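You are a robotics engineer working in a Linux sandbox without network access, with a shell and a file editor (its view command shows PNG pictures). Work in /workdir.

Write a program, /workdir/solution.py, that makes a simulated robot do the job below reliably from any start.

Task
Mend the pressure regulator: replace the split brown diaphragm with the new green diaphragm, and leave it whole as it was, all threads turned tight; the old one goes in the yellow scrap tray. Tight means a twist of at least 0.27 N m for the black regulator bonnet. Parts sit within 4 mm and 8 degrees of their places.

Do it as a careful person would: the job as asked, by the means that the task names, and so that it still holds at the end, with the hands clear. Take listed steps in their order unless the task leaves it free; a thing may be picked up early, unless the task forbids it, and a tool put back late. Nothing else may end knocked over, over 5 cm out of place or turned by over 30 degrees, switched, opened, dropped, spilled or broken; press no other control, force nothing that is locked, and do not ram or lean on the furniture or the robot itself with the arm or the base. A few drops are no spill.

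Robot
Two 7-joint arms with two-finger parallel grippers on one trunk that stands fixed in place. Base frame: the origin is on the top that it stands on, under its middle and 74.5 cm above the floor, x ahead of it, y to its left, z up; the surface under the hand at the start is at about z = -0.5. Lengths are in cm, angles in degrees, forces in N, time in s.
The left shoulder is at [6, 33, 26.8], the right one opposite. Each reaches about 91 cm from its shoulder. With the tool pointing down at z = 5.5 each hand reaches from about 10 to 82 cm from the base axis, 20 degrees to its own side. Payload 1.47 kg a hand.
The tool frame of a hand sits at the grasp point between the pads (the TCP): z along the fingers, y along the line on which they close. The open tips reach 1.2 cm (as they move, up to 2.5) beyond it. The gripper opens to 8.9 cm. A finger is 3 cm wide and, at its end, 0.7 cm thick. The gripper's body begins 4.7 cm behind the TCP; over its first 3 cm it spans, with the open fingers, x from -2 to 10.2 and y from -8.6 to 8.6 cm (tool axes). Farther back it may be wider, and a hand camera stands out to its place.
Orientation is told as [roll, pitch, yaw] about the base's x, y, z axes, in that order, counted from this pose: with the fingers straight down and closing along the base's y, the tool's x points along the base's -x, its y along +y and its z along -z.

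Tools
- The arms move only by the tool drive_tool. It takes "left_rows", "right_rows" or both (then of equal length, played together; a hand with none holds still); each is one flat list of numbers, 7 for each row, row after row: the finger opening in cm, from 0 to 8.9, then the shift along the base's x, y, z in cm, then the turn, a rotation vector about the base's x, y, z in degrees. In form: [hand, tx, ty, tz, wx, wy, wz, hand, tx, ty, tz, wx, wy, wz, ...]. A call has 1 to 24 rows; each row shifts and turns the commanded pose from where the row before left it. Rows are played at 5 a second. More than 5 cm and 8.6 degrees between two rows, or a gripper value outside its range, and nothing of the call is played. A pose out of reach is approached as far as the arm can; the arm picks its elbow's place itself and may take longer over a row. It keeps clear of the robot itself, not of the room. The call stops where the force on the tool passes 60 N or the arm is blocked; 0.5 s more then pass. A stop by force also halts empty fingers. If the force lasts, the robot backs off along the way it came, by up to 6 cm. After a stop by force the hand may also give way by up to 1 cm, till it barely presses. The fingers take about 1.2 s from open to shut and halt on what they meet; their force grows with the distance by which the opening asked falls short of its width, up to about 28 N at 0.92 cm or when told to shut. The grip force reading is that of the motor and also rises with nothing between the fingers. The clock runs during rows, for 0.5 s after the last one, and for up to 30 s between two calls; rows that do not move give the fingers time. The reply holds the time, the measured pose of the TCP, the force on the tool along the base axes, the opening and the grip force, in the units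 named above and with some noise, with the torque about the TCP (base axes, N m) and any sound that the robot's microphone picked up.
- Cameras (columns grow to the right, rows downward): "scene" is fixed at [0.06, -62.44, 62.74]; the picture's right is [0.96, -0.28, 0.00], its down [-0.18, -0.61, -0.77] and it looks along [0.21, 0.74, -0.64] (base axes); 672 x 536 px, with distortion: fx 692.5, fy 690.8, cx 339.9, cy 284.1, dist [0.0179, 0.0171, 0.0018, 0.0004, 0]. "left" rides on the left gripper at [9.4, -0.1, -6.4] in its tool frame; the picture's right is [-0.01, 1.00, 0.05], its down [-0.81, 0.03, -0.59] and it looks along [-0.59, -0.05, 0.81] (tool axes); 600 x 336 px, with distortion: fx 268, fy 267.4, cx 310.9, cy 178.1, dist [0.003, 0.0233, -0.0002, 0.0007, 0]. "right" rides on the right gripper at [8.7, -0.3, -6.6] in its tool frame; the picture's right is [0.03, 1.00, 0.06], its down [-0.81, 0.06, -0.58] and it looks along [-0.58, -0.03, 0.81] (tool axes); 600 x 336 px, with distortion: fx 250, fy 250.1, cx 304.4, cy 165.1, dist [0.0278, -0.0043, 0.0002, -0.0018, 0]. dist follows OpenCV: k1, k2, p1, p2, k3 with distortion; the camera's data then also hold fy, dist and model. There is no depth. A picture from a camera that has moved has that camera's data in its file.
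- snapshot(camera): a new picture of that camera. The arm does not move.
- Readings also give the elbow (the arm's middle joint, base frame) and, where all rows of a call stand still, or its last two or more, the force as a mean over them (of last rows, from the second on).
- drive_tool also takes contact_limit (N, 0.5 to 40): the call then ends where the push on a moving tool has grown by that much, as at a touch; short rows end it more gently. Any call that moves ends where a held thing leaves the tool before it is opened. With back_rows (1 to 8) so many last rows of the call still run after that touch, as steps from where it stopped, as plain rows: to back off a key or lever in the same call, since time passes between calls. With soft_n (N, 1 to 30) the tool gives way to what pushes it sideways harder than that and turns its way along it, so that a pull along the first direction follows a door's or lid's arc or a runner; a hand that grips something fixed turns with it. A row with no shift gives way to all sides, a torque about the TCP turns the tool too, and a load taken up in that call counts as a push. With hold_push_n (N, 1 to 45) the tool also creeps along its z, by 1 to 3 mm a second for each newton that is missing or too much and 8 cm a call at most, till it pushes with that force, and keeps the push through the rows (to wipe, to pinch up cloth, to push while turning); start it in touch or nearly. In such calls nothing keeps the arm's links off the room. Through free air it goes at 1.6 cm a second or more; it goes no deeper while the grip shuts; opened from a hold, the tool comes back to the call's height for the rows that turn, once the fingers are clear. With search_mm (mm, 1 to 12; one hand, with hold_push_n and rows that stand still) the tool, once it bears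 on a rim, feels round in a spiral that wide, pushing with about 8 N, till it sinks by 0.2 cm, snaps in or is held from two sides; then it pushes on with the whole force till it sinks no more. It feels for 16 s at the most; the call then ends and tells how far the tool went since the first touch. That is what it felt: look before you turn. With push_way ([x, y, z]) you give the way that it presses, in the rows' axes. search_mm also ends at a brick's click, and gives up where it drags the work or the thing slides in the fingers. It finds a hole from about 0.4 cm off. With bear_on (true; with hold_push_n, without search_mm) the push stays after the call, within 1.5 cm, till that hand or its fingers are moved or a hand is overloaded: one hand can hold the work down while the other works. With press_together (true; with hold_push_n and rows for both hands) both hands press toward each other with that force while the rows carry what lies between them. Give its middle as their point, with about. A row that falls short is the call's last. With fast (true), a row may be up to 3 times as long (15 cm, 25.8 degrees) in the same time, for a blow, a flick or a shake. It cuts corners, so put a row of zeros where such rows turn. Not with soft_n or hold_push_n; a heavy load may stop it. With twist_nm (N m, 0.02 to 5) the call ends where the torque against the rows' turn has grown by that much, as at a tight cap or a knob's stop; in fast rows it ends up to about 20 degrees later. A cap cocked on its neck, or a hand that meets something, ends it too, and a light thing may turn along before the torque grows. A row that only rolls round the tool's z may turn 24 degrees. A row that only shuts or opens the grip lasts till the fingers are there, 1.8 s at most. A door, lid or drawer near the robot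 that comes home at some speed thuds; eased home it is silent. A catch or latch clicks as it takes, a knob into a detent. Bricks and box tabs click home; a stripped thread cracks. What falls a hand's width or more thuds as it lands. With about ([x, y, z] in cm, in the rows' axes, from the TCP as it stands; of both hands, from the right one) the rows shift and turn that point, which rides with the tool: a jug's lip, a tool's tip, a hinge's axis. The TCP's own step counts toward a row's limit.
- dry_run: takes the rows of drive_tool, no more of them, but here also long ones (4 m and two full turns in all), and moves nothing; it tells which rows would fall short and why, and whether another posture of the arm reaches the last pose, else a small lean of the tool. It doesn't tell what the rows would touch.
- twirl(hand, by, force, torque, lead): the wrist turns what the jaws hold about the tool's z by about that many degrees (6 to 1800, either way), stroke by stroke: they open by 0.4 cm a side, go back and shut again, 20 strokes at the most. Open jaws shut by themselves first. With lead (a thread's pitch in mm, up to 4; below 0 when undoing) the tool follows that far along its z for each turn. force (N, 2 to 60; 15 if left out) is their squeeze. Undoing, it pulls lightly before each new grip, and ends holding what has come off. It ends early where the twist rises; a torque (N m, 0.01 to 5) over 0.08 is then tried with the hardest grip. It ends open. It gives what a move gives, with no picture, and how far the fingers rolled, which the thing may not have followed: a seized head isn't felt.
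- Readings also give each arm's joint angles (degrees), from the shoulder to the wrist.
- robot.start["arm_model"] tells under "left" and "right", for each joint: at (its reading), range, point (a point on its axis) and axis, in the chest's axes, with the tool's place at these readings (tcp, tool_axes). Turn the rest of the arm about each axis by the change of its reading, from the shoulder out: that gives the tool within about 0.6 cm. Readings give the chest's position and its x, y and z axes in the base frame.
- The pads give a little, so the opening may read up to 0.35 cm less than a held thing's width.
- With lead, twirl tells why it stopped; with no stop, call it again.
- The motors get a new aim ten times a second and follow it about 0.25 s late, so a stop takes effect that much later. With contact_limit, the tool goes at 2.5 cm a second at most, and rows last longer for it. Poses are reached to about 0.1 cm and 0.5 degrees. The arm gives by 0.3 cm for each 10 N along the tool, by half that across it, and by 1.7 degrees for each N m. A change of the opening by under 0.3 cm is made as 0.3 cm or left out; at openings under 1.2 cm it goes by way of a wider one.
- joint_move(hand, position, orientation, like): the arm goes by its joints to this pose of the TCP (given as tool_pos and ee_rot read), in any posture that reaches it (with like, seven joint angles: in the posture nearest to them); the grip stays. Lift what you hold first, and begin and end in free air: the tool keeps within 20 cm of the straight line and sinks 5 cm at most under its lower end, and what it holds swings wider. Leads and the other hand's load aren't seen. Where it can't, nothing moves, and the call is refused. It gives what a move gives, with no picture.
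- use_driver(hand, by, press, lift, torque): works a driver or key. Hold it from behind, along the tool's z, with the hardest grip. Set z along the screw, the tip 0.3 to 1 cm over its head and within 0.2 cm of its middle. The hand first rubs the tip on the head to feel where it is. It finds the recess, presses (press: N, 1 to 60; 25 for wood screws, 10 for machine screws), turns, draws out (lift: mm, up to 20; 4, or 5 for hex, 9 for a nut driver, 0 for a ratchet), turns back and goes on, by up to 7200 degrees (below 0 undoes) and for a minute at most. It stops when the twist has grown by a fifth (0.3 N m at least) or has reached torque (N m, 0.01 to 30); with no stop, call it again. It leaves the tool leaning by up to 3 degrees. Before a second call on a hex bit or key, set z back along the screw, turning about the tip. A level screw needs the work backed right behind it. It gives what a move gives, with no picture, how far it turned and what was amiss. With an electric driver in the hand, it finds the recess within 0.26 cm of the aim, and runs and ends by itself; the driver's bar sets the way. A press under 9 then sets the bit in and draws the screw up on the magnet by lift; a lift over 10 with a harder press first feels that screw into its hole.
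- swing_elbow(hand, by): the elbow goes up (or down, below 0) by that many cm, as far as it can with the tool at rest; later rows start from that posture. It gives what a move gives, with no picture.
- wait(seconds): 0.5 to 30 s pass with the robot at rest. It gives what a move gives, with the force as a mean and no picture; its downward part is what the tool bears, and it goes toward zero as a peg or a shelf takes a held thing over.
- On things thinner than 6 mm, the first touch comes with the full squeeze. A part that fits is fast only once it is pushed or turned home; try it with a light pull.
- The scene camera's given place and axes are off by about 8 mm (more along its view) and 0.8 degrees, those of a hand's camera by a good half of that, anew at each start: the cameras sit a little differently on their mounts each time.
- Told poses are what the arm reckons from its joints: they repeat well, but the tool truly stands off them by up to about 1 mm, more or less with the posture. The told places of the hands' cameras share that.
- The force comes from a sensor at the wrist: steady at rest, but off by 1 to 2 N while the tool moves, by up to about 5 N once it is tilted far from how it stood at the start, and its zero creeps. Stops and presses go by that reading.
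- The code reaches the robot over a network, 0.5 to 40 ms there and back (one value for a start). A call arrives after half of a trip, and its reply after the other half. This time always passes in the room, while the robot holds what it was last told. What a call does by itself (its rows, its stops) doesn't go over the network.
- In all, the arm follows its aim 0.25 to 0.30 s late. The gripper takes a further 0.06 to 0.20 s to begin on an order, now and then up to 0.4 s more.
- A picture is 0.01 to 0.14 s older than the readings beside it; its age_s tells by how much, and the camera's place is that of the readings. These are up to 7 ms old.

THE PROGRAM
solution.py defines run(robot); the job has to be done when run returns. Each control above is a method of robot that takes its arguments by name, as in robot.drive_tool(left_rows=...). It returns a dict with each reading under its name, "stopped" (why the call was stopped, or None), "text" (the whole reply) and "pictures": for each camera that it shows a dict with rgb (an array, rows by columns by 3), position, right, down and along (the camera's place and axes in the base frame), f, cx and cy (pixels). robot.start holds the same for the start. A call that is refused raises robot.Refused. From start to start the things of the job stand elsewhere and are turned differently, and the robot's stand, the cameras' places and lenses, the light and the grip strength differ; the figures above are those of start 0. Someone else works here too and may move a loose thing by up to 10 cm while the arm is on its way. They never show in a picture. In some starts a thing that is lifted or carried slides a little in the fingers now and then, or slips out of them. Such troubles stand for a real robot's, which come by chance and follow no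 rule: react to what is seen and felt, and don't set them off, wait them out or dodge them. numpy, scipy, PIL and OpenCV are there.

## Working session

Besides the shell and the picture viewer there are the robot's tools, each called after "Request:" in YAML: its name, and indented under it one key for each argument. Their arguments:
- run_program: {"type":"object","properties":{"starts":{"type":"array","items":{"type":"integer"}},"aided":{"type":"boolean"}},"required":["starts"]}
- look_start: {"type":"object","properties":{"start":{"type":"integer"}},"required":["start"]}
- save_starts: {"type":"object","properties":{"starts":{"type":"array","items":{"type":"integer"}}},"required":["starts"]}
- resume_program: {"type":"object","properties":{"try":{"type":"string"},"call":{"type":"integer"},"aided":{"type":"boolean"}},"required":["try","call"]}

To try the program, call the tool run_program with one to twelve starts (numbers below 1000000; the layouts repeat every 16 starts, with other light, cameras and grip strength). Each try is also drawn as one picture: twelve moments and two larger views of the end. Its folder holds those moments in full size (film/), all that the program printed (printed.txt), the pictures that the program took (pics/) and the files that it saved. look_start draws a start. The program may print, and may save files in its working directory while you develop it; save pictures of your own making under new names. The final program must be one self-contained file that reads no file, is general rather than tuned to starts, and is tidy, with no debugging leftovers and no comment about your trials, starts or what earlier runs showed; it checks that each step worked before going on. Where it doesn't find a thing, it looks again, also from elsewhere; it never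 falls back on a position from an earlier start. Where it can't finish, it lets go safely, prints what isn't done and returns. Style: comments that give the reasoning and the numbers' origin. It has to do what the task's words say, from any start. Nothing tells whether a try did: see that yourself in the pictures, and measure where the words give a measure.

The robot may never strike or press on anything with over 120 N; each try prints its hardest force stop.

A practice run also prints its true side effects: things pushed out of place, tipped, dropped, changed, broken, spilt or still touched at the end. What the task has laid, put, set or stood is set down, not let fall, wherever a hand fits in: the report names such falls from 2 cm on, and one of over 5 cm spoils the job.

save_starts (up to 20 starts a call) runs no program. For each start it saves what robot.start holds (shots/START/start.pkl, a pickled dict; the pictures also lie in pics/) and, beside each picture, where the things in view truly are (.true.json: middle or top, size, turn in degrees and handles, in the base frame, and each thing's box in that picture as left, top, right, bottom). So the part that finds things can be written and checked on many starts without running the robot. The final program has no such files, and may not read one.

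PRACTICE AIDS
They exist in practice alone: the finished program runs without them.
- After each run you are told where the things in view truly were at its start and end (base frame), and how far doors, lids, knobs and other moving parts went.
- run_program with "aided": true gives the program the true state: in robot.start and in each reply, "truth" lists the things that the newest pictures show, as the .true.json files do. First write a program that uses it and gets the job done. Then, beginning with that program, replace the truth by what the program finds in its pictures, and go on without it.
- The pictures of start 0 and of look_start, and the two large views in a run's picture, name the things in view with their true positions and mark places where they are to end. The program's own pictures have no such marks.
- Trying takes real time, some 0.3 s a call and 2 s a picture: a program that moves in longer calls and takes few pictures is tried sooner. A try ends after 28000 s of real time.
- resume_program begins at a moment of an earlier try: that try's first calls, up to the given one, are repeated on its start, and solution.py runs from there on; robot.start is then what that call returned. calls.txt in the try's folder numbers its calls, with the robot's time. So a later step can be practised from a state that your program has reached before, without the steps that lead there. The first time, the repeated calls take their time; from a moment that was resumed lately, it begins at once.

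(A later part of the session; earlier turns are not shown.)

```bash
cd /workdir && sed -n 1,420p c3_job.py
```

```text
# ---------------------------------------------------------------------- bench

NOMINAL_TABLE = -0.5  # give or take 1 cm, until it has been touched
HIGH = 37.0  # the leaflets, the tallest things here, stand under 30 cm high
# The map of the table: cells of half a centimetre, as far as the arms reach.
CELL = 0.5
GRID = np.stack(np.meshgrid(np.arange(-10, 80, CELL), np.arange(-75, 75, CELL), [0.0],
                            indexing="ij"), -1)[:, :, 0]
TRAY_RIM, TRAY_FLOOR = 2.2, 0.4
Tray = namedtuple("Tray", "middle yaw half_sides")


def turned(points, yaw):
    return Rotation.from_euler("z", yaw, degrees=True).apply(points)


def rectangle(half_x, half_y, z):
    """Points on a level rectangle's sides, with their tangents."""
    corners = np.array([(1, 1, 1), (-1, 1, 1), (-1, -1, 1), (1, -1, 1)]) * [half_x, half_y, z]
    sides = np.roll(corners, -1, 0) - corners
    points = corners[:, None] + sides[:, None] * np.linspace(0, 1, 25)[:, None]
    return points.reshape(-1, 3), unit(sides).repeat(25, 0)


def opened(mask, radius):
    """What is left of a map's regions where a disc of this radius fits in."""
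    disc = cv2.getStructuringElement(cv2.MORPH_ELLIPSE, (2 * int(radius / CELL) + 1,) * 2)
    return cv2.morphologyEx(np.uint8(mask), cv2.MORPH_OPEN, disc)


def from_above(views, masks, z):
    """For each cell at this height, the share of the views showing it whose mask is set there."""
    cells = GRID + z * UP
    votes = sum(view.sample(np.float32(mask), cells) for view, mask in zip(views, masks))
    return votes / np.maximum(sum(view.shows(cells) for view in views), 1)


def find_mat(views, table):
    """The cells of bare blue mat. What stands on it hides some of it from each view, but
    only its own footprint from all of them."""
    masks = [(a + b < -0.2) & (a > -0.6) & (b < 0.05) for a, b in (view.hues for view in views)]
    labels, count = ndimage.label(opened(from_above(views, masks, table) > 0.35, 1))
    if not count:
        raise Snag("the mat was not found")
    return labels == 1 + np.bincount(labels.ravel())[1:].argmax()


def rim_match(tray, views):
    """How well the tray's rim shows as edges. Its size is only known to 7 mm a side, so
    each side may slide by that much; the poorest side may be hidden and does not count."""
    points, tangents = (turned(x, tray.yaw).reshape(4, -1, 3)
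                        for x in rectangle(*tray.half_sides, TRAY_RIM - TRAY_FLOOR))
    return max(sorted(view.slide(tray.middle + side, along, 0.7 * view.pixels_per_cm(tray.middle))[1]
                      for side, along in zip(points, tangents))[1]
               if view.shows(tray.middle) else 0 for view in views)


def find_tray(views, table, last_seen=None):
    """The yellow patch of about 11 by 8 cm with a sharp rim, or None. Tape, hose and spring
    are too thin, and a stricter yellow parts it from a yellowish table top."""
    trays = [last_seen] if last_seen else []
    for strictness in (0.55, 0.7, 0.85, 1.0):
        masks = [view.mask("yellow") & (view.hues[1] > strictness) for view in views]
        yellow = from_above(views, masks, table + TRAY_RIM * 0.7) > 0.45
        labels, count = ndimage.label(opened(ndimage.binary_fill_holes(opened(yellow, 0.5)), 2))
        for label in range(1, count + 1):
            cells = GRID[labels == label]
            middle, sides, yaw = cv2.minAreaRect(np.float32(cells[:, :2]))
            if 9 < max(sides) < 14 and 6.5 < min(sides) < 11 and yellow[labels == label].mean() > 0.7:
                trays.append(Tray(at_height(middle, table + TRAY_FLOOR), yaw, np.array(sides) / 2))
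    best = max(trays, key=lambda tray: rim_match(tray, views), default=None)
    return best if best and rim_match(best, views) > 0.3 else None  # a bare top gives under 0.1


def find_cap(views, mat):
    """Where the regulator's red cap is, or None. The leaflet shows pictures of it at a
    like height, but only the real one has the black bonnet under it and mat all round."""
    def likelihood(lead):
        votes, point = lead
        bonnet = point + np.vstack([circle(1.6, -3, 1), circle(2.2, -5.5, 1)])
        seeing = [view for view in views if view.shows(bonnet).all()]
        dark = [view.sample(np.float32(view.dark), bonnet).mean() for view in seeing]
        round_it = mat[abs(apart(GRID, point) - 9.5) < 1]
        return min(votes, 3) * np.mean(dark or [0]) * round_it.sum() / max(len(round_it), 1)

    leads = [lead for lead in Part("cap", CAP, 1).leads(views, range(11, 15), 2) if lead[0] > 1.5]
    best = max(leads, key=likelihood, default=None)
    return best[1] if best and likelihood(best) > 0.5 else None


def find_disc(views, table):
    """Where the new diaphragm is, or None: a green patch of its size with brass in the middle."""
    def likelihood(lead):
        votes, point = lead
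        boss = point + block((-1, 1), (-1, 1), (0.5, 0.5), 0.25)
        brass = [view.sample(np.float32(view.mask("brass")), boss).mean()
                 for view in views if view.shows(boss).all()]
        return min(votes, 3) * (0.1 + np.mean(brass or [0]))

    leads = [lead for lead in Part("disc", DIAPHRAGM, 1).leads(views, [table], 2) if lead[0] > 1.5]
    return max(leads, key=likelihood)[1] if leads else None


def comfort(point, side):
    """How far a point on the table lies inside the region where this arm works freely:
    not folded up, not stretched, not at the other arm's foot, not behind the trunk."""
    base, other = BASES[side], BASES[side] * [1, -1, 1]
    past_trunk = apart(np.linspace(base, point, 30), np.zeros(2)).min()
    return min(apart(point, base) - 12, 70 - apart(point, base),
               apart(point, other) - 16, past_trunk - 5)


class Bench:
    """What stands where, and how much room that leaves for the hand."""

    def __init__(self, origin, scale, yaw, mat, tray):
        self.origin, self.table, self.scale = origin, origin[2], scale  # origin: the axis' foot
        self.mat, self.tray = mat, tray
        self.parts = [Part(name, form, scale) for name, form in FORMS.items()]
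        regulator = np.vstack([
            block((-4.3, 4.3), (-7.1, 7.1), (0.5, 0.5)),  # plate
            block((-2.7, 2.7), (-2.7, 2.7), (0.5, 4.6)),  # body
            block((-0.9, 0.9), (-6.6, 5.5), (1.8, 3.5)),  # hose fittings
            block((-4.6, -2.7), (-1.8, 1.8), (1.0, 4.3)),  # gauge, on the robot's side
            circle(2.1, 5.2, 0.4), circle(2.1, 5.6, 0.4)])  # threaded neck
        robot = [circle(7 if z < 11 else 3, z, 1) for z in range(40)]
        robot += [base + circle(9 if z < 2 else 7, z, 1)
                  for base in BASES.values() for z in range(40)]
        self.fixed = np.vstack([origin + scale * turned(regulator, yaw), *robot])
        corners = cv2.boxPoints(cv2.minAreaRect(np.float32(GRID[mat][:, :2])))
        a, b = sorted(corners, key=lambda corner: corner[0])[2:]  # the mat ends at the wall
        wall = [at_height(a + k * (b - a), z) for k in np.arange(-1, 2, 0.03) for z in range(0, 70, 2)]
        self.fixed = np.vstack([self.fixed, wall, self.leaflet(corners)])

    def leaflet(self, mat_corners):
        """Points on the leaflet's stand, the one large thing on the mat behind the regulator.
        Its front edge is seen without parallax; from there it rises at 60 degrees to 28 cm."""
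        known = cKDTree(np.vstack([self.fixed, self.tray_points(filled=True)])[:, :2])
        covered = ~self.mat & (GRID[..., 0] > self.origin[0])
        cells = GRID[covered][:, :2]
        covered[covered] = (Delaunay(mat_corners).find_simplex(cells) >= 0) & (known.query(cells)[0] > 1)
        large = opened(covered, 4) > 0
        if not large.any():
            return np.zeros((0, 3))
        cells = GRID[covered & (ndimage.distance_transform_edt(~large) * CELL < 1.7)]  # with corners

        def front(yaw, depth):
            x, y, _ = turned(cells, -yaw).T
            return np.percentile(x, 1), y[x < np.percentile(x, 1) + depth]

        yaw = max(np.arange(-25, 25, 0.5), key=lambda yaw: len(front(yaw, 1)[1]))
        x, along = front(yaw, 2)
        left, right = along.max() + CELL, along.min() - CELL
        wedge = block((0, 20), (right, left), (0, 28), CELL)
        under = 1 + 1.75 * wedge[:, 0] - wedge[:, 2]
        skin = (under > 0) & ((under < 1) | (wedge[:, 2] == 28) | np.isin(wedge[:, 1], (left, right)))
        return turned(wedge[skin] + [x - CELL, 0, self.table], yaw)

    def tray_points(self, filled=False):
        x, y = self.tray.half_sides
        walls = [rectangle(x, y, z)[0] for z in np.linspace(0, TRAY_RIM - TRAY_FLOOR, 4)]
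        points = block((-x, x), (-y, y), (0, 0)) if filled else np.vstack(walls)
        return self.tray.middle + turned(points, self.tray.yaw)

    def points(self, but):
        others = [part.surface(part.pose) for part in self.parts if part is not but]
        return np.vstack([self.fixed, self.tray_points(), *others])

    def gauge(self, but=None):
        """A function that tells the least room round the hand over some stances."""
        tree = cKDTree(self.points(but))

        def room(stances, opening):
            centres, radii = map(np.concatenate, zip(*(s.spheres(opening) for s in stances)))
            return (tree.query(centres, eps=0.02, distance_upper_bound=12)[0] - radii).min()
        return room

    def sight(self, part):
        """A function that tells whether the camera has a free view of a point on this part."""
        tree = cKDTree(self.points(part))

        def in_sight(point, stance):
            line = np.linspace(point, stance.position + stance.rotation.apply(EYE), 50)
            return tree.query(line[5:])[0].min() > 0.4
        return in_sight

    def home(self, part):
        return Pose(self.origin + part.seat * UP, UP)

    def on_regulator(self, part):
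        middle = part.middle()
        return apart(middle, self.origin) < 4 * self.scale and middle[2] > self.table + 4.3 * self.scale

    def at_home(self, part):
        """The task allows 4 mm and 8 degrees; the rest is left for the measurement."""
        off = np.linalg.norm(part.middle() - part.middle(self.home(part)))
        return off < 0.3 and tilt(part.pose.axis) < 7

    def in_tray(self, part):
        offset = turned(part.middle() - self.tray.middle, -self.tray.yaw)
        return (abs(offset[:2]) < self.tray.half_sides - 1.5).all() and offset[2] < 1.6

    def ceiling(self, but=None):
        """The height above which things pass over the regulator and all the parts."""
        tops = [part.pose.foot[2] + part.height for part in self.parts if part is not but]
        return max(tops + [self.table + 8.2 * self.scale]) + 1.8

    def free_spots(self, part, side):
        """Places on the mat to stand a part. The best come first: with room for the fingers,
        the camera's swing clear of all tall things, in easy reach and near the regulator."""
        border = ndimage.distance_transform_edt(self.mat)[::4, ::4] * CELL
        spots = GRID[::4, ::4][border > part.radius + 1.5] + self.table * UP
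        taken = np.vstack([self.points(part), self.tray_points(filled=True)])
        room = cKDTree(taken[:, :2]).query(spots[:, :2])[0] - part.radius
        tall = cKDTree(taken[taken[:, 2] > self.table + 16, :2]).query(spots[:, :2])[0]
        ease = np.array([comfort(spot, side) for spot in spots])
        merit = (np.minimum(room, 3.5 + 0.4 * part.height) + 0.6 * np.minimum(tall, 18)
                 + 0.5 * np.minimum(ease, 14) - 0.3 * apart(spots, self.origin))
        return [spots[k] for k in np.argsort(-merit) if room[k] > 2 and ease[k] > 6]


# ------------------------------------------------------------------------ job

# How a part is to be taken: the hand's stance, the part's width there, the openings to come
# down with and to hold it with, and the part's pose in the hand's own axes once it is held.
Grasp = namedtuple("Grasp", "stance width opening shut held")
EASY_TWIST = 60  # the camera beside the arm and on the robot's side, away from the leaflet
STROKE = 240  # of screwing: between the twists 60 and 300
TIGHT = 0.27
SNAGS_IN_A_ROW = 6


def standing_pitch(held):
    """The hand's pitch that brings a part held like this nearest to upright."""
    return np.clip(-heading((held.axis[2], held.axis[0])), LOWEST_PITCH, HIGHEST_PITCH)


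class Job:
    def __init__(self, robot):
        self.robot = robot
        self.arms = [Arm(robot, "left"), Arm(robot, "right")]
        self.arm = self.bench = None
        self.held = None  # (part, grasp)
        self.placed = set()  # parts that were set in their places, not dropped there
        self.failed = []  # stances in which taking or setting down did not work

    # ---- getting to know the bench

    def sweep(self, arm, places):
        """Pictures from high up. A pitch of 30 turns the camera straight down; the wrist
        leans out to the side for that, since the wall may be only 55 cm ahead."""
        views = []
        for x, y in places:
            arm.move(Stance(np.array([x, -arm.sign * y, HIGH]), -90 * arm.sign, 30), 4)
            views.append(arm.look())
        return views

    def survey(self, places):
        """Find the mat, the cap, the tray and the new diaphragm, to a centimetre or so."""
        for arm in self.arms:
            arm.move(arm.stance.at_height(max(HIGH, arm.stance.position[2])))
        for arm in self.arms:
            arm.swing_to(arm.stance_at((34, arm.base[1], HIGH + 3), 35))
        views = [view for arm in self.arms for view in self.sweep(arm, places)]
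        mat = find_mat(views, NOMINAL_TABLE)
        cap, tray = find_cap(views, mat), find_tray(views, NOMINAL_TABLE)
        disc = find_disc(views, NOMINAL_TABLE)
        if cap is None or tray is None or disc is None:
            raise Snag("the regulator, the tray and the new diaphragm were not all found")
        return mat, cap, tray, disc

    def choose_arm(self, points):
        """The arm that reaches all these points best does the work; the other stands back."""
        idle, self.arm = sorted(self.arms, key=lambda arm: min(
            6, *(comfort(point, arm.side) for point in points)))
        idle.swing_to(idle.stance_at(idle.base + 30 * direction(-125 * idle.sign) + 60 * UP, 90))

    def calibrate(self, point):
        """Look at the cap from all round. Only the camera's true mounting makes all the
        views agree, so they give both that and the top of the cap, to about 0.3 mm."""
        arm, cap = self.arm, Part("cap", CAP, 1.05)
        top = point + (cap.height - cap.patch_height) * UP
        arm.move(arm.stance_at(at_height(top, HIGH), EASY_TWIST))
        arm.swing_to(arm.stance)
        views, pixels = [], []
        for shift, twist, pitch in (
                ((0, 0, 13), 60, 0), ((0, 5, 9), 60, 0), ((3, 0, 6), 60, 25), ((0, 0, 6), 60, -20),
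                ((0, 0, 4), 60, 0), ((0, 0, 4), 180, 0), ((0, 0, 4), 300, 0), ((0, -5, 9), 240, 0)):
            stance = arm.stance_at(top, twist, pitch)
            arm.move(stance.shifted(turned(shift, stance.yaw)))
            view = arm.look()
            pose = cap.slide(Pose(top - cap.height * UP, UP), [view], 3, "soft edges")
            starts = [Pose(view.eye + k * (pose.foot - view.eye), UP) for k in (0.94, 1, 1.06)]  # sizes
            match, pose = best_of(cap.refine(cap.slide(start, [view], 0.3), [view]) for start in starts)
            if match < cap.good_match:
                continue
            views.append(view)
            pixels.append(view.pixels(pose.foot + cap.height * UP))

            def misfit(x):  # in standard errors: 0.4 px; mounting 4 mm, 0.5 degrees; survey 1.5 cm
                seen = [v.correct(x[:6]).pixels(x[6:]) for v in views]
                return np.r_[np.ravel(np.subtract(seen, pixels)) / 0.4, x[:3] / 0.4, x[3:6] / 0.5,
                             (x[6:] - point - UP) / 1.5]

            fit = least_squares(misfit, np.r_[arm.camera_error, top])
            arm.camera_error, top = fit.x[:6], fit.x[6:]
        if len(views) < 6 or abs(fit.fun[:-9]).max() > 6:
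            raise Snag("the views of the red cap do not agree")
        return [view.correct(arm.camera_error) for view in views], top

    def feel_table(self):
        """The table's height, by a touch of the shut fingers on the bare mat."""
        arm, bench = self.arm, self.bench
        stances = [arm.stance_at(spot + (fingertip(0) + 2) * UP, twist)
                   for spot in bench.free_spots(bench.parts[-1], arm.side)[:20]
                   for twist in TWISTS[2::4]]
        room = bench.gauge()
        stance = next((s for s in stances if room([s.shifted(-3 * UP)], 0) > 1 and self.route(s, 0)), None)
        if not stance:
            raise Snag("there is no free place on the mat")
        self.go_over(stance, 0)
        arm.move(stance, 0.5, contact_limit=5)
        if not arm.touch(stance.shifted(-4 * UP)):
            raise Snag("the table was not felt")
        return arm.stance.position[2] - fingertip(0)

    def measure(self, mat, cap, tray, disc):
        """Make the map of the bench from what the survey found."""
        self.choose_arm([cap, tray.middle, disc])
        close_views, top = self.calibrate(cap)

        def bench_at(table):
            origin = at_height(top, table)
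            scale = (top[2] - table) / (CAP.seat + CAP.tiers[0][0])
            points, tangents = rectangle(4.3 * scale, 7.1 * scale, 0.5)  # the regulator's plate
            yaw = max(range(-90, 90, 2), key=lambda yaw: sum(
                view.slide(origin + turned(points, yaw), turned(tangents, yaw), 6)[1]
                for view in close_views))
            bench = Bench(origin, scale, yaw, mat, tray)
            for part in bench.parts:
                part.pose = bench.home(part)
            bench.parts[1].pose = Pose(at_height(disc, table), UP)
            return bench

        self.bench = bench_at(NOMINAL_TABLE)
        self.bench = bench_at(self.feel_table())

    def set_up(self):
        """Survey and measure; if that fails, once more with pictures from twice as many places."""
        places = [(27, 17), (39, 2), (39, 25), (37, 48)]
        try:
            self.measure(*self.survey(places))
        except Snag as snag:
            print(f"Looking again: {snag}")
            self.measure(*self.survey(places + [(27, 4), (39, 14), (39, 37), (30, 56)]))

    # ---- getting about

    def over(self, stance, opening):
        """This stance, raised till the hand and what it holds pass over all the parts."""
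        part, hang = None, fingertip(opening) + 0.5 * (abs(stance.pitch) > 5)
        if self.held:
            part, grasp = self.held
            surface = part.surface(grasp.held)
            for pitch in np.linspace(0, stance.pitch, 4):
                hang = max(hang, -stance._replace(pitch=pitch).rotation.apply(surface)[:, 2].min())
        return stance.at_height(max(self.bench.ceiling(part) + hang, stance.position[2]))

    def route(self, goal, opening):
        """Stances that lead up, across and over the goal, or None if the way is not free or
        the goal is out of reach. The hand turns while upright, and where there is room for
        the camera to swing: at either end of the way or else over the regulator."""
        arm, room = self.arm, self.bench.gauge(self.held and self.held[0])
        start, end = self.over(arm.stance, arm.opening), self.over(goal, opening)
        for extra, pivot in product((0, 6, 14), (start.position, end.position, self.bench.origin)):
            level = max(start.position[2], end.position[2]) + extra
            first, last, pivot = start.at_height(level), end.at_height(level), at_height(pivot, level)
            route = [first, first._replace(pitch=0), arm.stance_at(pivot, arm.twist(start)),
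                     arm.stance_at(pivot, arm.twist(goal)), last._replace(pitch=0), last, end]
            way = [stance for a, b in zip(route, route[1:]) for stance in arm.way(a, b, 3, 20)]
            if room(way, opening) > min(0, room([start], opening) - 0.1):
                return route if arm.reaches(route + [goal]) else None
        return None

    def go_over(self, goal, opening):
        arm = self.arm
        route = self.route(goal, opening)
        if not route:
            raise Snag("there is no free way")
        if route[0].position[2] > arm.stance.position[2] + 0.2:
            arm.move(route[0], 1.5)
        arm.opening = opening
        for stance in route[1:]:
            if len(arm.way(arm.stance, stance, 0.2, 1)) > 2:
                arm.move(stance, 2 if self.held else 3)
            arm.raise_elbow()
        if not self.held and abs(arm.gap - opening) > 0.3:
            arm.set_opening(opening)

    # ---- finding parts

    def bad_luck(self, stance):
        """A penalty for earlier failures at this place, more so with the hand turned alike."""
        return sum(1 + 1.5 * ((other.rotation * stance.rotation.inv()).magnitude() < 0.15)
                   for other in self.failed if apart(other.position, stance.position) < 4)

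    def grasps(self, part):
        """(merit, grasp) for the ways to take a part as it lies, room aside.

        The fingers always close level and across the part's axis. A part that has fallen
        over is taken with the hand pitched one way, to be stood up by pitching it the other."""
        arm, (foot, axis) = self.arm, part.pose
        fallen = tilt(axis) > 50
        width, shut, lowest, highest = part.grips[-1 if fallen else 0]
        if tilt(axis) < 5:
            options = [(part.pose, arm.stance_at(foot, twist).yaw, pitch)
                       for twist in TWISTS for pitch in (0, -15, 15, -30, 30)]
        elif not fallen:
```

```bash
cd /workdir && sed -n '421,$p' c3_job.py; cat debug.py chaos.py
```

```text
            options = [(part.pose, heading(axis) + turn, max(sign * tilt(axis) * share, LOWEST_PITCH))
                       for turn, sign in ((0, 1), (180, -1)) for share in (1, 0.5, 0)]
        else:
            ends = [part.pose] + [Pose(foot + part.height * axis, -axis)] * bool(part.bore)
            options = [(pose, heading(pose.axis) + turn, pitch) for pose in ends for turn, pitch in (
                (180, max(HIGHEST_PITCH - tilt(pose.axis), LOWEST_PITCH)),
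                *product((180, 0), (-25, -12, 0, 15, 30, 45)))]
        for pose, yaw, pitch in options:
            stance = Stance(np.zeros(3), yaw, pitch)
            into_hand = stance.rotation.inv()
            point = pose.foot + pose.axis * (lowest + highest) / 2
            # A pitched finger's square end has a low corner, 1.5 cm from its middle. The
            # point is taken nearer to that corner where the corner would meet the ground.
            floor = part.surface(pose)[:, 2].min() + (0.1 if fallen else min(lowest, 0.4))
            for aside in (0, 0.25, 0.5, 0.75, 1):
                depth = (point[2] - floor - (1.5 - aside) * sin(abs(pitch))) / cos(pitch)
                if depth > 0.29:
                    break
            depth = min(depth, 1.0 if fallen else (highest - lowest) / 2)
            inside = np.array([aside * np.sign(pitch), 0, depth - fingertip(width)])
            stance = stance.shifted(point - stance.rotation.apply(inside))
            if depth > 0.1 and TWISTS[0] - 5 < arm.twist(stance) < TWISTS[-1] + 5:
                held = Pose(into_hand.apply(pose.foot - stance.position), into_hand.apply(pose.axis))
                stood = stance._replace(pitch=standing_pitch(held)).rotation.apply(held.axis)
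                merit = (-tilt(held.axis) / 10 if not fallen else -min(tilt(stood), 40) / 15)
                merit -= abs(arm.twist(stance) - EASY_TWIST) / 400 + self.bad_luck(stance)
                yield merit, Grasp(stance, width, width + 1.6, shut, held)
                yield merit - 1, Grasp(stance, width, width + 0.7, shut, held)

    def best_grasp(self, part):
        room = self.bench.gauge(part)
        rated = [(merit, room([grasp.stance, grasp.stance.shifted(3 * UP)], grasp.opening), grasp)
                 for merit, grasp in self.grasps(part)]
        rated.sort(key=lambda entry: -entry[0] - min(entry[1], 1.5) - 20 * min(entry[1], 0))
        for _, spare, grasp in rated:
            if spare > -0.3 and self.route(grasp.stance, grasp.opening):
                return grasp
        raise Snag(f"the hand cannot get at the {part.name}")

    def look_at(self, part, point, opening=5.5):
        """Two clear pictures of a point from over it, or from as near to that as there is
        room, and about a quarter turn apart. From there the camera sees past the fingers."""
        arm, room, in_sight = self.arm, self.bench.gauge(), self.bench.sight(part)

        def clear(stance):
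            return room([stance], opening) > 0.7 and in_sight(point, stance)

        aside = [5 * direction(heading(self.bench.origin - point) + k * 60) for k in (0, 1, -1, 2, -2, 3)]
        for shift in [0, 4 * UP] + [shift + z * UP for z in (4, 10) for shift in aside]:
            place = self.over(Stance(point, 0), opening).position + shift
            free = [twist for twist in TWISTS if clear(arm.stance_at(place, twist))]
            pairs = [(a, b) for (i, a), (j, b) in product(enumerate(free), repeat=2)
                     if 60 <= abs(a - b) <= 180 and a - b == (i - j) * TWISTS.step]
            pairs.sort(key=lambda pair: abs(pair[0] - arm.twist(arm.stance))
                       + 2 * abs(pair[1] - EASY_TWIST) + 4 * abs(abs(pair[0] - pair[1]) - 105))
            for pair in pairs[:20:10]:
                stances = [arm.stance_at(place, twist) for twist in pair]
                if all(self.route(stance, opening) for stance in stances):
                    return [self.look_from(stance, opening) for stance in stances]
        return []

    def look_from(self, stance, opening):
        self.go_over(stance, opening)
        return self.arm.look()

    def inspect(self, part, pose):
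        """The match and the pose that a close look gives, if the part is in or near this pose."""
        views = self.look_at(part, part.middle(pose))
        match, pose = part.locate(pose, views) if views else (0, pose)
        return match * self.possible(part, pose), pose

    def possible(self, part, pose):
        """Not in the table, not in the air and not where a part of like colour is."""
        bench, middle = self.bench, part.middle(pose)
        lowest = part.surface(pose)[:, 2].min() - bench.table
        mistaken = "brass" in part.paints and any(
            np.linalg.norm(other.middle() - middle) < 1.9 * bench.scale for other in bench.parts
            if other is not part and {"brass", "yellow"} & set(other.paints))
        return -0.6 < lowest < (12 if apart(middle, bench.origin) < 7 else 2.5) and not mistaken

    def search(self, part):
        """Yields poses that a part may be in: first where it was, then what can be seen from
        all round that place, from all round the regulator, and from over the whole table."""
        arm, bench = self.arm, self.bench
        yield part.pose

        def round_about(point):
            for twist in (45, 135, 225, 315):
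                yield arm.stance_at(at_height(point, bench.table + 20), twist, pitch=10)

        wide = (Stance(np.array([x, bench.origin[1] + y, HIGH]), -90 * arm.sign, 30)
                for x, y in ((25, 20), (39, 20), (39, 0), (25, 0), (25, -25), (39, -25)))
        for stances in (round_about(part.middle()), round_about(bench.origin), wide):
            views = [self.look_from(s, WIDE_OPEN) for s in stances if self.route(s, WIDE_OPEN)]
            fits = []
            for _, point in part.leads(views, bench.table + np.arange(0.5, 13), 1)[:25]:
                seeing = sorted((view for view in views if view.shows(point, 10)),
                                key=lambda view: -view.sample(np.float32(cv2.blur(
                                    np.float32(view.mask(part.colour)), (25, 25))), point[None])[0])
                if len(seeing) > 1 and len(fits) < 8 and (
                        point[2] < bench.table + part.height + 1.5 or apart(point, bench.origin) < 7):
                    fits.append(part.fit_any_way_up(point, seeing[:2]))
            fits = [fit for fit in fits if fit[0] > 0.15 and self.possible(part, fit[1])]
            for _, pose in sorted(fits, key=lambda fit: -fit[0])[:3]:
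                yield pose

    def find(self, part):
        """Measure where a part is. A doubtful match only counts once the search is through."""
        bonnet = self.bench.parts[-1]
        match, pose = 0, None
        for guess in self.search(part):
            match, pose = best_of([(match, pose), self.inspect(part, guess)])
            if match > part.good_match:
                break
        if match < 0.8 * part.good_match:
            if part is not bonnet:  # it may lie in the bonnet or behind it
                self.find(bonnet)
                self.take(bonnet)
                self.failed.append(self.arm.stance)
                self.park()
            raise Snag(f"the {part.name} was not found")
        part.pose = pose
        if part is self.bench.parts[0] and not self.bench.on_regulator(part):
            self.find_tray()

    def find_tray(self):
        """Look at the tray anew, since it is loose: from over it, then from higher up."""
        arm, bench = self.arm, self.bench
        for height, twist in product((22, HIGH), (EASY_TWIST, 180, 300)):
            stance = arm.stance_at(bench.tray.middle + height * UP, twist, pitch=15)
            stance = stance.shifted(4 * direction(stance.yaw))  # so that the fingers hide none of it
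            if self.route(stance, arm.opening):
                tray = find_tray([self.look_from(stance, arm.opening)], bench.table, bench.tray)
                if tray:
                    bench.tray = tray
                    return
        raise Snag("the tray was not found")

    # ---- handling parts

    def take(self, part):
        """Grip a part where it was just seen."""
        arm = self.arm
        grasp = self.best_grasp(part)
        self.failed.append(grasp.stance)  # until it has worked
        self.go_over(grasp.stance, grasp.opening)
        for rise in (part.height * 0.6 + 1.2, 0):  # the tips just above it, then round it
            arm.move(grasp.stance.shifted(rise * UP), 0.5, contact_limit=5)
            view = arm.look()
            match, pose = part.refine(part.slide(part.pose, [view], 0.4), [view], np.eye(3)[:2])
            moved = match < 0.6 * part.good_match or apart(pose.foot, part.pose.foot) > 0.3
            if moved and self.bench.sight(part)(part.middle(), arm.stance):
                raise Snag(f"the {part.name} has moved")
        arm.settle(grasp.stance)
        self.placed.discard(part)
        arm.set_opening(grasp.shut)
        if not arm.gripping or arm.gap > grasp.width + 0.4:
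            arm.set_opening(grasp.opening)
            raise Snag(f"the fingers missed the {part.name}")
        self.held = part, grasp
        self.failed.pop()

    def carried_pose(self):
        stance, held = self.arm.stance, self.held[1].held
        return Pose(stance.position + stance.rotation.apply(held.foot), stance.rotation.apply(held.axis))

    def standing(self, place, twist):
        """The stance in which the held part stands on this place, as upright as can be."""
        part, grasp = self.held
        stance = self.arm.stance_at(place, twist, standing_pitch(grasp.held))
        lowest = stance.rotation.apply(part.surface(grasp.held))[:, 2].min()
        corner = -fingertip(grasp.width) * cos(stance.pitch) - 1.5 * sin(abs(stance.pitch))
        return stance.shifted(-at_height(stance.rotation.apply(grasp.held.foot), min(lowest, corner)))

    def check_hold(self):
        """Make sure that the part is still held, and see how far it has slid down."""
        part, grasp = self.held
        if not self.arm.gripping:
            raise Snag(f"the {part.name} slipped")
        view, (foot, axis) = self.arm.look(), self.carried_pose()
        between_pads = part.surface(grasp.held)[:, 2].max() + fingertip(grasp.width)
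        slid = max(np.arange(-0.1, np.clip(between_pads, 0, 2.5), 0.04),
                   key=lambda slid: part.match(Pose(foot - slid * UP, axis), view) - 0.08 * slid)
        if slid > 0.15:
            foot = grasp.held.foot - self.arm.stance.rotation.inv().apply(slid * UP)
            self.held = part, grasp._replace(held=Pose(foot, grasp.held.axis))

    def release(self):
        """Open the fingers and note where that leaves the part."""
        part, grasp = self.held
        part.pose = self.carried_pose()
        self.held = None
        self.arm.set_opening(grasp.width + 1.4)

    def set_down(self, places):
        """Stand the held part on the first of these places that the hand has room at."""
        arm, (part, grasp) = self.arm, self.held
        room = self.bench.gauge(part)
        options = []
        for (rank, place), twist in product(enumerate(places), TWISTS[::2]):
            stance = self.standing(place, twist)
            spare = room([stance], grasp.width + 1.6)
            cost = rank / 50 + abs(twist - EASY_TWIST) / 400 + self.bad_luck(stance)
            options.append((cost - min(spare, 1.5) - 20 * min(spare, 0), rank, twist))
        for _, rank, twist in sorted(options)[:60]:
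            if self.route(self.standing(places[rank], twist), grasp.width):
                break
        else:
            raise Snag(f"there is no room to set the {part.name} down")
        stance = self.carry_over(places[rank], twist)
        self.failed.append(stance)  # until it has worked
        arm.move(stance.shifted(1.5 * UP), 0.5, contact_limit=5)
        if not arm.touch(stance.shifted(-1.5 * UP)) or not arm.gripping:
            raise Snag(f"the {part.name} did not come down as expected")
        self.failed.pop()
        self.release()

    def carry_over(self, place, twist):
        """Carry the held part to over a place; returns the stance that will stand it there."""
        self.go_over(self.standing(place, twist), self.arm.opening)
        self.check_hold()
        return self.standing(place, twist)

    def park(self):
        self.set_down(self.bench.free_spots(self.held[0], self.arm.side)[:60])

    def lower_home(self, play):
        """Lower the held part onto the stack till it is within `play` of its seat. The fits
        are closer than a millimetre, so where it lands high the hand feels round for the way
        in, first along the pads, the one way in which the fingers do not centre a part."""
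        arm, part = self.arm, self.held[0]
        home = self.bench.home(part).foot
        seated = self.carry_over(home, EASY_TWIST)
        tops = [other.pose.foot[2] + other.height for other in self.bench.parts
                if other is not part and self.bench.on_regulator(other)]
        arm.move(seated.shifted((max(tops + [home[2]]) - home[2] + 0.9) * UP), 0.5, contact_limit=5)
        offsets = [(0, 0)] + list(product((0.08, 0.16), (0, 180, 90, 270, 45, 225, 135, 315)))
        for radius, angle in offsets + [(0.26, 0), (0.26, 180)]:
            aim = seated.shifted(radius * direction(seated.yaw + angle))
            arm.settle(aim.at_height(arm.stance.position[2]))
            arm.touch(aim.shifted(-0.6 * UP))
            if not arm.gripping:
                raise Snag(f"the {part.name} slipped")
            if arm.stance.position[2] < seated.position[2] + play:
                return
            arm.move(arm.stance.shifted(0.3 * UP))
        raise Snag(f"the {part.name} does not go in")

    # ---- the bonnet's thread

    def regrip_bonnet(self, way):
        """Take a fresh grip, with a whole stroke ahead: way is 1 to undo, -1 to do up.
        Returns the twist that the sensor shows while the fingers are open."""
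        arm, (bonnet, grasp) = self.arm, self.held
        arm.set_opening(grasp.width + 1)
        start = 180 + way * arm.sign * STROKE / 2
        turn = arm.sign * (arm.twist(arm.stance) - start)
        if abs(turn) > 5:
            arm.roll(turn)
        arm.settle(arm.stance_at(at_height(self.bench.origin, arm.stance.position[2]), start))
        zero = arm.torque[2]
        arm.set_opening(0)
        if abs(arm.gap - grasp.width) > 0.45:
            raise Snag(f"the fingers missed the {bonnet.name}")
        return zero

    def unscrew(self):
        """Undo the gripped bonnet. Its thread has up to four turns of 1.5 mm. A lift of 2 mm
        before each stroke keeps a light pull on it, so that it rises clear at the thread's
        end; 2 mm more would pull with over 6 N if the thread still held."""
        arm = self.arm
        for _ in range(10):
            self.regrip_bonnet(1)
            arm.nudge(up=0.2)
            arm.roll(STROKE, twist_nm=1.2)
            arm.nudge(up=0.2)
            if arm.force[2] > -2.6:
                arm.set_opening(self.held[1].shut)
                return
            arm.nudge(up=-0.3)
        self.release()
        raise Snag("the bonnet does not come off")

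    def screw_on(self):
        """Run the bonnet down its thread under a light push, then tighten it in small steps.
        The twist rises slowly over the last 15 degrees and jumps when the bonnet is home,
        so the hand stops at that jump, at half as much again as is asked."""
        arm = self.arm
        for _ in range(12):
            arm.nudge(up=-0.2)
            end = 180 + arm.sign * STROKE / 2
            turn = arm.sign * (arm.twist(arm.stance) - end)
            snug = turn < -5 and arm.roll(turn, 16, twist_nm=0.15)
            if not snug:
                arm.nudge(up=0.1)
            zero = self.regrip_bonnet(-1)
            if snug:
                break
        for _ in range(60):
            arm.nudge(turn=-1)
            twist = arm.torque[2] - zero
            if twist > 1.6 * TIGHT:
                break
        if twist < 1.15 * TIGHT:
            self.release()
            raise Snag("the bonnet does not come tight")

    # ---- the steps

    def take_off(self, part):
        self.take(part)
        if part is self.bench.parts[-1] and tilt(part.pose.axis) < 10:
            self.unscrew()
        self.park()

    def take_straight(self, part):
        """Only a straight grip on a standing part is exact enough to put it in its place.
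        After any other, the part is stood on the mat to be taken afresh."""
        self.take(part)
        if tilt(self.held[1].held.axis) > 1 or tilt(part.pose.axis) > 1:
            self.park()
        return bool(self.held)

    def scrap(self, part):
        if self.take_straight(part):
            self.find_tray()
            self.set_down([self.bench.tray.middle])
            self.placed.add(part)

    def put_on(self, part):
        if self.take_straight(part):
            if part is self.bench.parts[-1]:
                self.lower_home(1.3)  # it lands on its thread up to 1.15 cm above its seat
                self.screw_on()
            else:
                self.lower_home(0.17)
            self.release()
            self.placed.add(part)

    def undone(self):
        """The parts that are not yet where they are to end, in the order of work."""
        bench = self.bench
        return [part for part in bench.parts if part not in self.placed
                or not (bench.in_tray(part) if part is bench.parts[0] else bench.at_home(part))]

    def next_step(self):
        """The first part that is not in its place is next, once all that belongs above it
        is off the regulator."""
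        parts = self.bench.parts
        for part in self.undone()[:1]:
            for other in parts[:parts.index(part):-1]:
                if self.bench.on_regulator(other):
                    return self.take_off, other
            if part is parts[0]:
                return self.scrap, part
            return self.take_off if self.bench.on_regulator(part) else self.put_on, part
        return None, parts[0]

    def free_hand(self):
        """After a snag, set down whatever the fingers still hold, and rise. What they have
        lost is first looked for straight below them."""
        arm, bench = self.arm, self.bench
        if self.held and arm.gripping:
            self.park()
        elif self.held:
            part = self.held[0]
            self.release()
            part.pose = (bench.home(part) if apart(part.middle(), bench.origin) < 2
                         else Pose(at_height(part.middle(), bench.table), UP))
        arm.move(self.over(arm.stance, arm.opening), 1.5)

    def mend(self):
        """Work step by step. Before each step the camera checks the part last put in its
        place, the top of the stack and the part to be handled; only what it sees counts."""
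        bench, seen, snags, last = self.bench, set(), 0, []
        for _ in range(150):
            try:
                self.free_hand()
                step, part = self.next_step()
                top = [other for other in bench.parts if bench.on_regulator(other)][-1:]
                unseen = [other for other in last + top + [part] if other not in seen]
                if unseen:
                    self.find(unseen[0])
                    seen.add(unseen[0])
                elif step:
                    seen, last = set(), [part]
                    step(part)
                    snags, last = 0, [part] * (part in self.placed)
                else:
                    return
            except Snag as snag:
                snags += 1
                if snags > SNAGS_IN_A_ROW:
                    raise
                print(f"Trying again: {snag}")
        raise Snag("the work makes no headway")

    def withdraw(self):
        self.free_hand()
        self.go_over(self.arm.stance_at(self.bench.origin + 28 * UP, EASY_TWIST), WIDE_OPEN)


def run(robot):
    job = Job(robot)
    try:
        job.set_up()
        job.mend()
        print("The regulator is mended and the old diaphragm is in the tray.")
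    except (Snag, robot.Refused) as trouble:
        left = [part.name for part in job.undone()] if job.bench else list(FORMS)
        print(f"Stopped: {trouble}. Not in place or not tight: {', '.join(left)}.")
    try:
        if job.bench:
            job.withdraw()
    except (Snag, robot.Refused) as trouble:
        print(f"The hand could not be drawn back: {trouble}.")


# ======== development wrapper
import pickle, traceback, time as _time, functools, builtins
np.set_printoptions(precision=2,suppress=True,linewidth=200)
_SHOTS=[];_T={};_ST=dict(t=0,calls=0,depth=0,job=None,stack=[],dry=0)
_KEYS={'bonnet':'bonnet','cap':'adjusting cap','spring seat':'spring seat','bearing':'bearing','spring':'range spring','slip ring':'slip ring','old diaphragm':'brown','new diaphragm':'green dia','tray':'tray','leaflet':'leaflet'}
def _log(*a):
    with open('log.txt','a') as f: f.write('%6.1f #%d '%(_ST['t'],_ST['calls'])+' '*len(_ST['stack'])+' '.join(map(_fmt,a))+'\n')
def _fmt(x):
    if isinstance(x,Part): return '<%s>'%x.name
    if isinstance(x,Pose): return 'Pose(%s t%.0f h%.0f)'%(x.foot,tilt(x.axis),heading(x.axis))
    if isinstance(x,Stance): return 'St(%s y%.0f p%.0f)'%x
    if isinstance(x,View): return 'V%d'%getattr(x,'n',-1)
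    if isinstance(x,(float,np.floating)): return '%.2f'%x
    if isinstance(x,(tuple,list)): return '('+' '.join(map(_fmt,x[:6]))+')'
    if isinstance(x,np.ndarray) and x.size>9: return 'arr'
    return str(x).replace('\n','')[:160]
def print(*a): builtins.print(*[str(x)[:110] for x in a]);_log('PRINT',*a)
class _Proxy:
    def __init__(s,r): s._r=r;s.start=r.start;s.Refused=r.Refused
    def __getattr__(s,n):
        def f(**kw):
            _ST['calls']+=1
            try: rep=(n=='drive_tool' and _inject(s._r,kw)) or getattr(s._r,n)(**kw)
            except s._r.Refused as e: _log('REFUSED',n,e);raise
            _ST['t']=rep.get('time',_ST['t'])
            if 'left_gripper_force' in rep:_ST['grip']=max(rep['left_gripper_force'],rep['right_gripper_force'])
            for t in rep.get('truth') or []:
                for k,m in _KEYS.items():
                    if m in t['name'] and 'centre' in t: _T[k]=t
            if n=='dry_run':
                _ST['dry']+=1
                if 'short' in rep['text']: _log('dry',rep['text'][20:])
            for ln in rep['text'].split('\n'):
                if ln.startswith('heard') or (ln.startswith('stopped') and 'as was asked' not in ln and 'amount asked' not in ln): _log('>',ln)
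            if n=='snapshot':
                _SHOTS.append(dict(tag='/'.join(_ST['stack']),cam=kw['camera'],pic=rep['pictures'][kw['camera']],T=dict(_T),t=_ST['t']))
            return rep
        return f
def _inject(robot,kw): pass
def _wrap(cls,name,enter=False,after=None):
    g=getattr(cls,name)
    @functools.wraps(g)
    def f(self,*a,**k):
        if enter:_log(name,*a)
        _ST['stack'].append(name+''.join(':'+x.name for x in a if isinstance(x,Part)))
        try: r=g(self,*a,**k)
        finally: _ST['stack'].pop()
        if after:
            m=after(self,r,*a)
            if m is not None:_log(name,'=>',*m)
        return r
    setattr(cls,name,f)
def _truth(p):
    t=_T.get(p.name);return ('true',np.array(t['centre']),t['foot_top_z'][0],t['tilt']) if t else ()
def _after_look(arm,v):
    v.n=len(_SHOTS)-1;_SHOTS[-1].update(err=arm.camera_error.copy(),white=arm.white,stance=tuple(arm.stance),gap=float(arm.gap))
_wrap(Arm,'look',after=_after_look)
_wrap(Arm,'touch',after=lambda a,r,g:(r,a.stance,'goal',g.position,'F',a.force,'gap',a.gap,'J',a.joints.round()))
_wrap(Arm,'swing_to',after=lambda a,r,g:(a.side,a.stance,a.joints.round()))
_wrap(Arm,'nudge',after=lambda a,r:(a.stance,a.force,a.torque[2]))
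_wrap(Part,'refine',after=lambda p,r,pose,views,*a:None if {'fit_any_way_up','locate'}&set(_ST['stack']) else (p,r,views,*_truth(p)))
_wrap(Part,'fit_any_way_up',after=lambda p,r,pt,views:None if 'locate' in _ST['stack'] or r[0]<.15 else (p,r,views))
for _n in ('take_off','scrap','put_on','park','unscrew','screw_on','withdraw'): _wrap(Job,_n,True)
_wrap(Job,'survey',after=lambda j,r,p:r[1:])
_wrap(Job,'calibrate',after=lambda j,r,p:(j.arm.side,len(r[0]),r[1],j.arm.camera_error))
_wrap(Job,'set_up',after=lambda j,r:(_ST.update(job=j),j.bench.origin,'scale %.3f'%j.bench.scale))
_wrap(Job,'inspect',after=lambda j,r,p,pose:None if r[0] else (p,'impossible'))
_wrap(Part,'locate',after=lambda p,r,pose,views:(p,r,views,*_truth(p)))
_wrap(Job,'find',after=lambda j,r,p:(p,'NOT HOME',p.pose.foot-j.bench.home(p).foot) if j.bench.on_regulator(p) and not j.bench.at_home(p) else None)
_wrap(Job,'best_grasp',after=lambda j,r,p:(r,))
_wrap(Job,'take',after=lambda j,r,p:(p,'gap',j.arm.gap,'N',_ST['grip'],'w',j.held[1].width,'F',j.arm.force,j.arm.joints.round()))
_wrap(Job,'check_hold',after=lambda j,r:(j.held[0],'N',_ST['grip'],j.held[1].held,j.carried_pose(),*_truth(j.held[0])))
_wrap(Job,'lower_home',after=lambda j,r,*a:(j.held[0],'miss',j.carried_pose().foot-j.bench.home(j.held[0]).foot))
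_wrap(Job,'find_tray',after=lambda j,r:j.bench.tray)
_run=run
def run(robot):
    t0=_time.process_time()
    try: _run(_Proxy(robot))
    except Exception: builtins.print(traceback.format_exc()[-500:]);_log('EXC');open('log.txt','a').write(traceback.format_exc())
    finally:
        pickle.dump(_SHOTS,open('shots.pkl','wb'));_log('END cpu',_time.process_time()-t0,'pics',len(_SHOTS),'dry',_ST['dry'])


# ======== fault injection
_CH=dict(left=None,done=set(),rng=None)
_P={'bonnet':.25,'spring seat':.25,'spring':.2,'slip ring':.2,'old diaphragm':.5,'new diaphragm':.6}
def _after_take(j,r,p):
    if _CH['rng'] is None:_CH['rng']=np.random.default_rng(int(j.bench.origin[0]*1e6))
    _CH['left']=int(_CH['rng'].integers(3,26)) if p.name not in _CH['done'] and _CH['rng'].random()<_P[p.name] else None
_wrap(Job,'take',after=_after_take)
_wrap(Arm,'move')
def _inject(robot,kw):
    j=_ST['job']
    if not j or not j.held or _CH['left'] is None or 'move' not in _ST['stack'] or {'unscrew','screw_on'}&set(_ST['stack']): return
    key=j.arm.side+'_rows';rows=np.reshape(kw[key],(-1,7))
    if _CH['left']>=len(rows): _CH['left']-=len(rows);return
    k=_CH['left'];_CH['left']=None;_CH['done'].add(j.held[0].name)
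    rows=rows[:k+3].copy();rows[k:,0]=j.arm.gap+.7
    robot.drive_tool(**{key:rows.ravel().tolist()+[float(j.arm.gap+.7),0,0,0,0,0,0]*2})
    _ST['calls']+=1
    rep=robot.drive_tool(**{key:[float(j.arm.opening),0,0,0,0,0,0]});rep['stopped']='drop '+j.held[0].name
    j.arm.read(rep);_log('INJECT',j.held[0],j.carried_pose())
    return rep
def print(*a):
    _log('PRINT',*a)
    if 'Trying' not in a[0]: builtins.print(a[0][:150])
```

```bash
cd /workdir && ls runs | tail -15 && cat lg.sh ev.py && for s in 39 47; do d=$(ls -d runs/025*_$s* | head -1); echo $d; grep -n "old diaphragm" $d/log.txt | cut -c1-190 | head -30; done
```

```text
022_start46
023_start30
024_start4
025_start29
025_start30
025_start32
025_start33
025_start34
025_start35
025_start36
025_start37
025_start38
025_start39
025_start43
025_start47
# run from to
awk -v a=$2 -v b=$3 '{n=substr($2,2)+0} n>=a&&n<=b' runs/$1/log.txt | grep -v "refine =>" | sed -e 's/^ *[0-9.]* //' -e 's/  */ /g' -e 's/; the commanded.*//' -e 's/Pose//g' -e 's/ =>//' -e 's/PRINT Trying again:/!/' -e 's/the force on the tool changed by as much as was asked/CONTACT/' | cut -c1-${4:-150} | awk '{k=$0;sub(/^#[0-9]* /,"",k);k=substr(k,1,40)} k!=p{print} {p=k}'
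import sys,glob,re
n=int(sys.argv[2]) if len(sys.argv)>2 else 14
for r in sorted(glob.glob('runs/'+sys.argv[1]),key=lambda r:int(r.split('start')[1])):
    print('==',r[5:]);out=[]
    for l in open(r+'/log.txt'):
        m=re.match(r' *([\d.]+) #(\d+) +(.*)',l)
        if not m: continue
        t=m.group(3)
        if t.startswith(('INJECT','PRINT','EXC','search')):
            t=t.replace('PRINT Trying again: ','! ').replace('the force on the tool changed by as much as was asked','CONTACT');t=re.sub(r'stopped in row \d+ \(\w+ hand\): ','',t).split(';')[0][:62]
            if out and t in [o[1] for o in out[-2:]]: continue
            out.append((m.group(2),t))
    print(' | '.join('#%s %s'%o for o in out[:n]))

ls: cannot access 'runs/025*_39*': No such file or directory
grep: /log.txt: No such file or directory
ls: cannot access 'runs/025*_47*': No such file or directory
grep: /log.txt: No such file or directory
```

```bash
cd /workdir && for s in 39 47; do d=runs/025_start$s; echo $d; grep -E "INJECT|heard|old diaphragm" $d/log.txt | grep -v refine | sed -e 's/  */ /g' | cut -c1-170 | head -24; done; ls runs/025_start39
```

```text
runs/025_start39
 304.9 #251 > heard: thud
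 338.7 #288 locate => <old diaphragm> (0.68 Pose([27.79 15.85 5.47] t0 h0)) (V37 V38) true [27.8 15.9 6.2] 5.40 0
 339.7 #289 scrap <old diaphragm>
 349.4 #302 take => <old diaphragm> gap 1.16 N 24.60 w 1.14 F [ 0.1 0.3 -0.1] [ 42. 25. 25. 112. -14. 46. -111.]
 352.7 #308 INJECT <old diaphragm> Pose([33.33 -0.22 18.75] t0 h0)
 356.6 #308 PRINT Trying again: drop old diaphragm
 367.1 #319 locate => <old diaphragm> (0.08 Pose([35.49 0.59 -1.35] t131 h-177)) (V41 V42) true [37.9 1. 1.2] -0.30 137
 367.1 #319 inspect => <old diaphragm> impossible
 401.3 #358 fit_any_way_up => <old diaphragm> (0.76 Pose([37.94 0.91 1.41] t135 h-165)) (V45 V44)
 427.1 #381 locate => <old diaphragm> (0.62 Pose([37.97 0.94 1.41] t137 h-167)) (V47 V48) true [37.9 1. 1.2] -0.30 137
 439.7 #395 scrap <old diaphragm>
 460.6 #417 take => <old diaphragm> gap 3.65 N 9.10 w 3.81 F [1. 0.7 1.8] [ 13. 20. 33. 136. -46. 23. -108.]
 475.4 #432 check_hold => <old diaphragm> N 1.50 Pose([ 0.11 0. -1.33] t125 h180) Pose([ 24.06 -11.05 12.82] t59 h141) true [ 23.3 -10.4 13.4] 11.60 66
 498.3 #448 locate => <old diaphragm> (0.76 Pose([ 24.97 -11.39 -0.05] t0 h0)) (V53 V54) true [ 25. -11.4 0.7] -0.10 0
 505.0 #456 scrap <old diaphragm>
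 517.9 #468 take => <old diaphragm> gap 1.16 N 25.10 w 1.14 F [ 0.1 0.3 -0.3] [ 69. -8. -22. 166. -9. 23. -114.]
 530.6 #482 check_hold => <old diaphragm> N 25.10 Pose([ 0. 0. -3.11] t0 h0) Pose([30.14 -1.03 10.21] t0 h-157) true [30.1 -1. 11. ] 10.20 0
 549.6 #495 locate => <old diaphragm> (0.63 Pose([30.11 -1.03 0.33] t0 h0)) (V60 V61) true [30.1 -1. 1.1] 0.30 0
 589.0 #533 INJECT <new diaphragm> Pose([16.79 -8.43 10.65] t15 h158)
 825.4 #754 INJECT <spring> Pose([38.94 3.64 8.71] t0 h-177)
runs/025_start47
 167.2 #127 INJECT <bonnet> Pose([23.98 -6.08 13.8 ] t0 h178)
 345.6 #290 locate => <old diaphragm> (0.68 Pose([31.26 0.13 4.92] t0 h0)) (V43 V44) true [31.3 0.1 5.8] 5.00 0
 346.5 #291 scrap <old diaphragm>
 361.6 #309 take => <old diaphragm> gap 1.2 N 23.90 w 1.19 F [0. 0.2 0.1] [ 20. 5. 33. 139. -5. 37. -116.]
 361.6 #313 INJECT <old diaphragm> Pose([31.19 0.12 18.72] t0 h173)
 365.8 #313 PRINT Trying again: drop old diaphragm
 386.0 #336 locate => <old diaphragm> (0.64 Pose([32.66 2.03 5.29] t33 h59)) (V47 V48) true [32.8 2.1 5.6] 4.10 35
 386.0 #336 find => <old diaphragm> NOT HOME [1.38 1.84 0.3 ]
 388.4 #337 scrap <old diaphragm>
 408.8 #357 take => <old diaphragm> gap 1.2 N 21.60 w 1.19 F [ 0.1 -0.2 0. ] [ 37. 37. 22. 93. -13. 86. 5.]
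 421.1 #368 check_hold => <old diaphragm> N 21.40 Pose([ 0. -0. -3.14] t0 h-78) Pose([21.94 0.96 12.9 ] t0 h5) true [21.9 0.9 13.7] 12.90 1
 444.1 #385 locate => <old diaphragm> (0.77 Pose([21.91 1. -0.86] t0 h0)) (V52 V53) true [22. 1. 0.1] -0.80 0
 451.0 #393 scrap <old diaphragm>
 467.6 #408 take => <old diaphragm> gap 1.2 N 23.70 w 1.19 F [-0.1 0.1 0.4] [ 49. 8. 15. 149. -5. 24. -116.]
 483.1 #422 check_hold => <old diaphragm> N 24.20 Pose([ 0. 0. -3.14] t0 h0) Pose([ 30.67 -23.39 12.88] t0 h0) true [ 30.6 -23.4 13.8] 12.90 0
 500.9 #435 locate => <old diaphragm> (0.65 Pose([ 30.67 -23.35 -0.44] t0 h0)) (V59 V60) true [ 30.7 -23.4 0.5] -0.40 0
 537.2 #473 INJECT <new diaphragm> Pose([30.05 20.49 11.58] t0 h-174)
calls.txt
film
film.png
log.txt
pics
printed.txt
shots.pkl
solution.py
```

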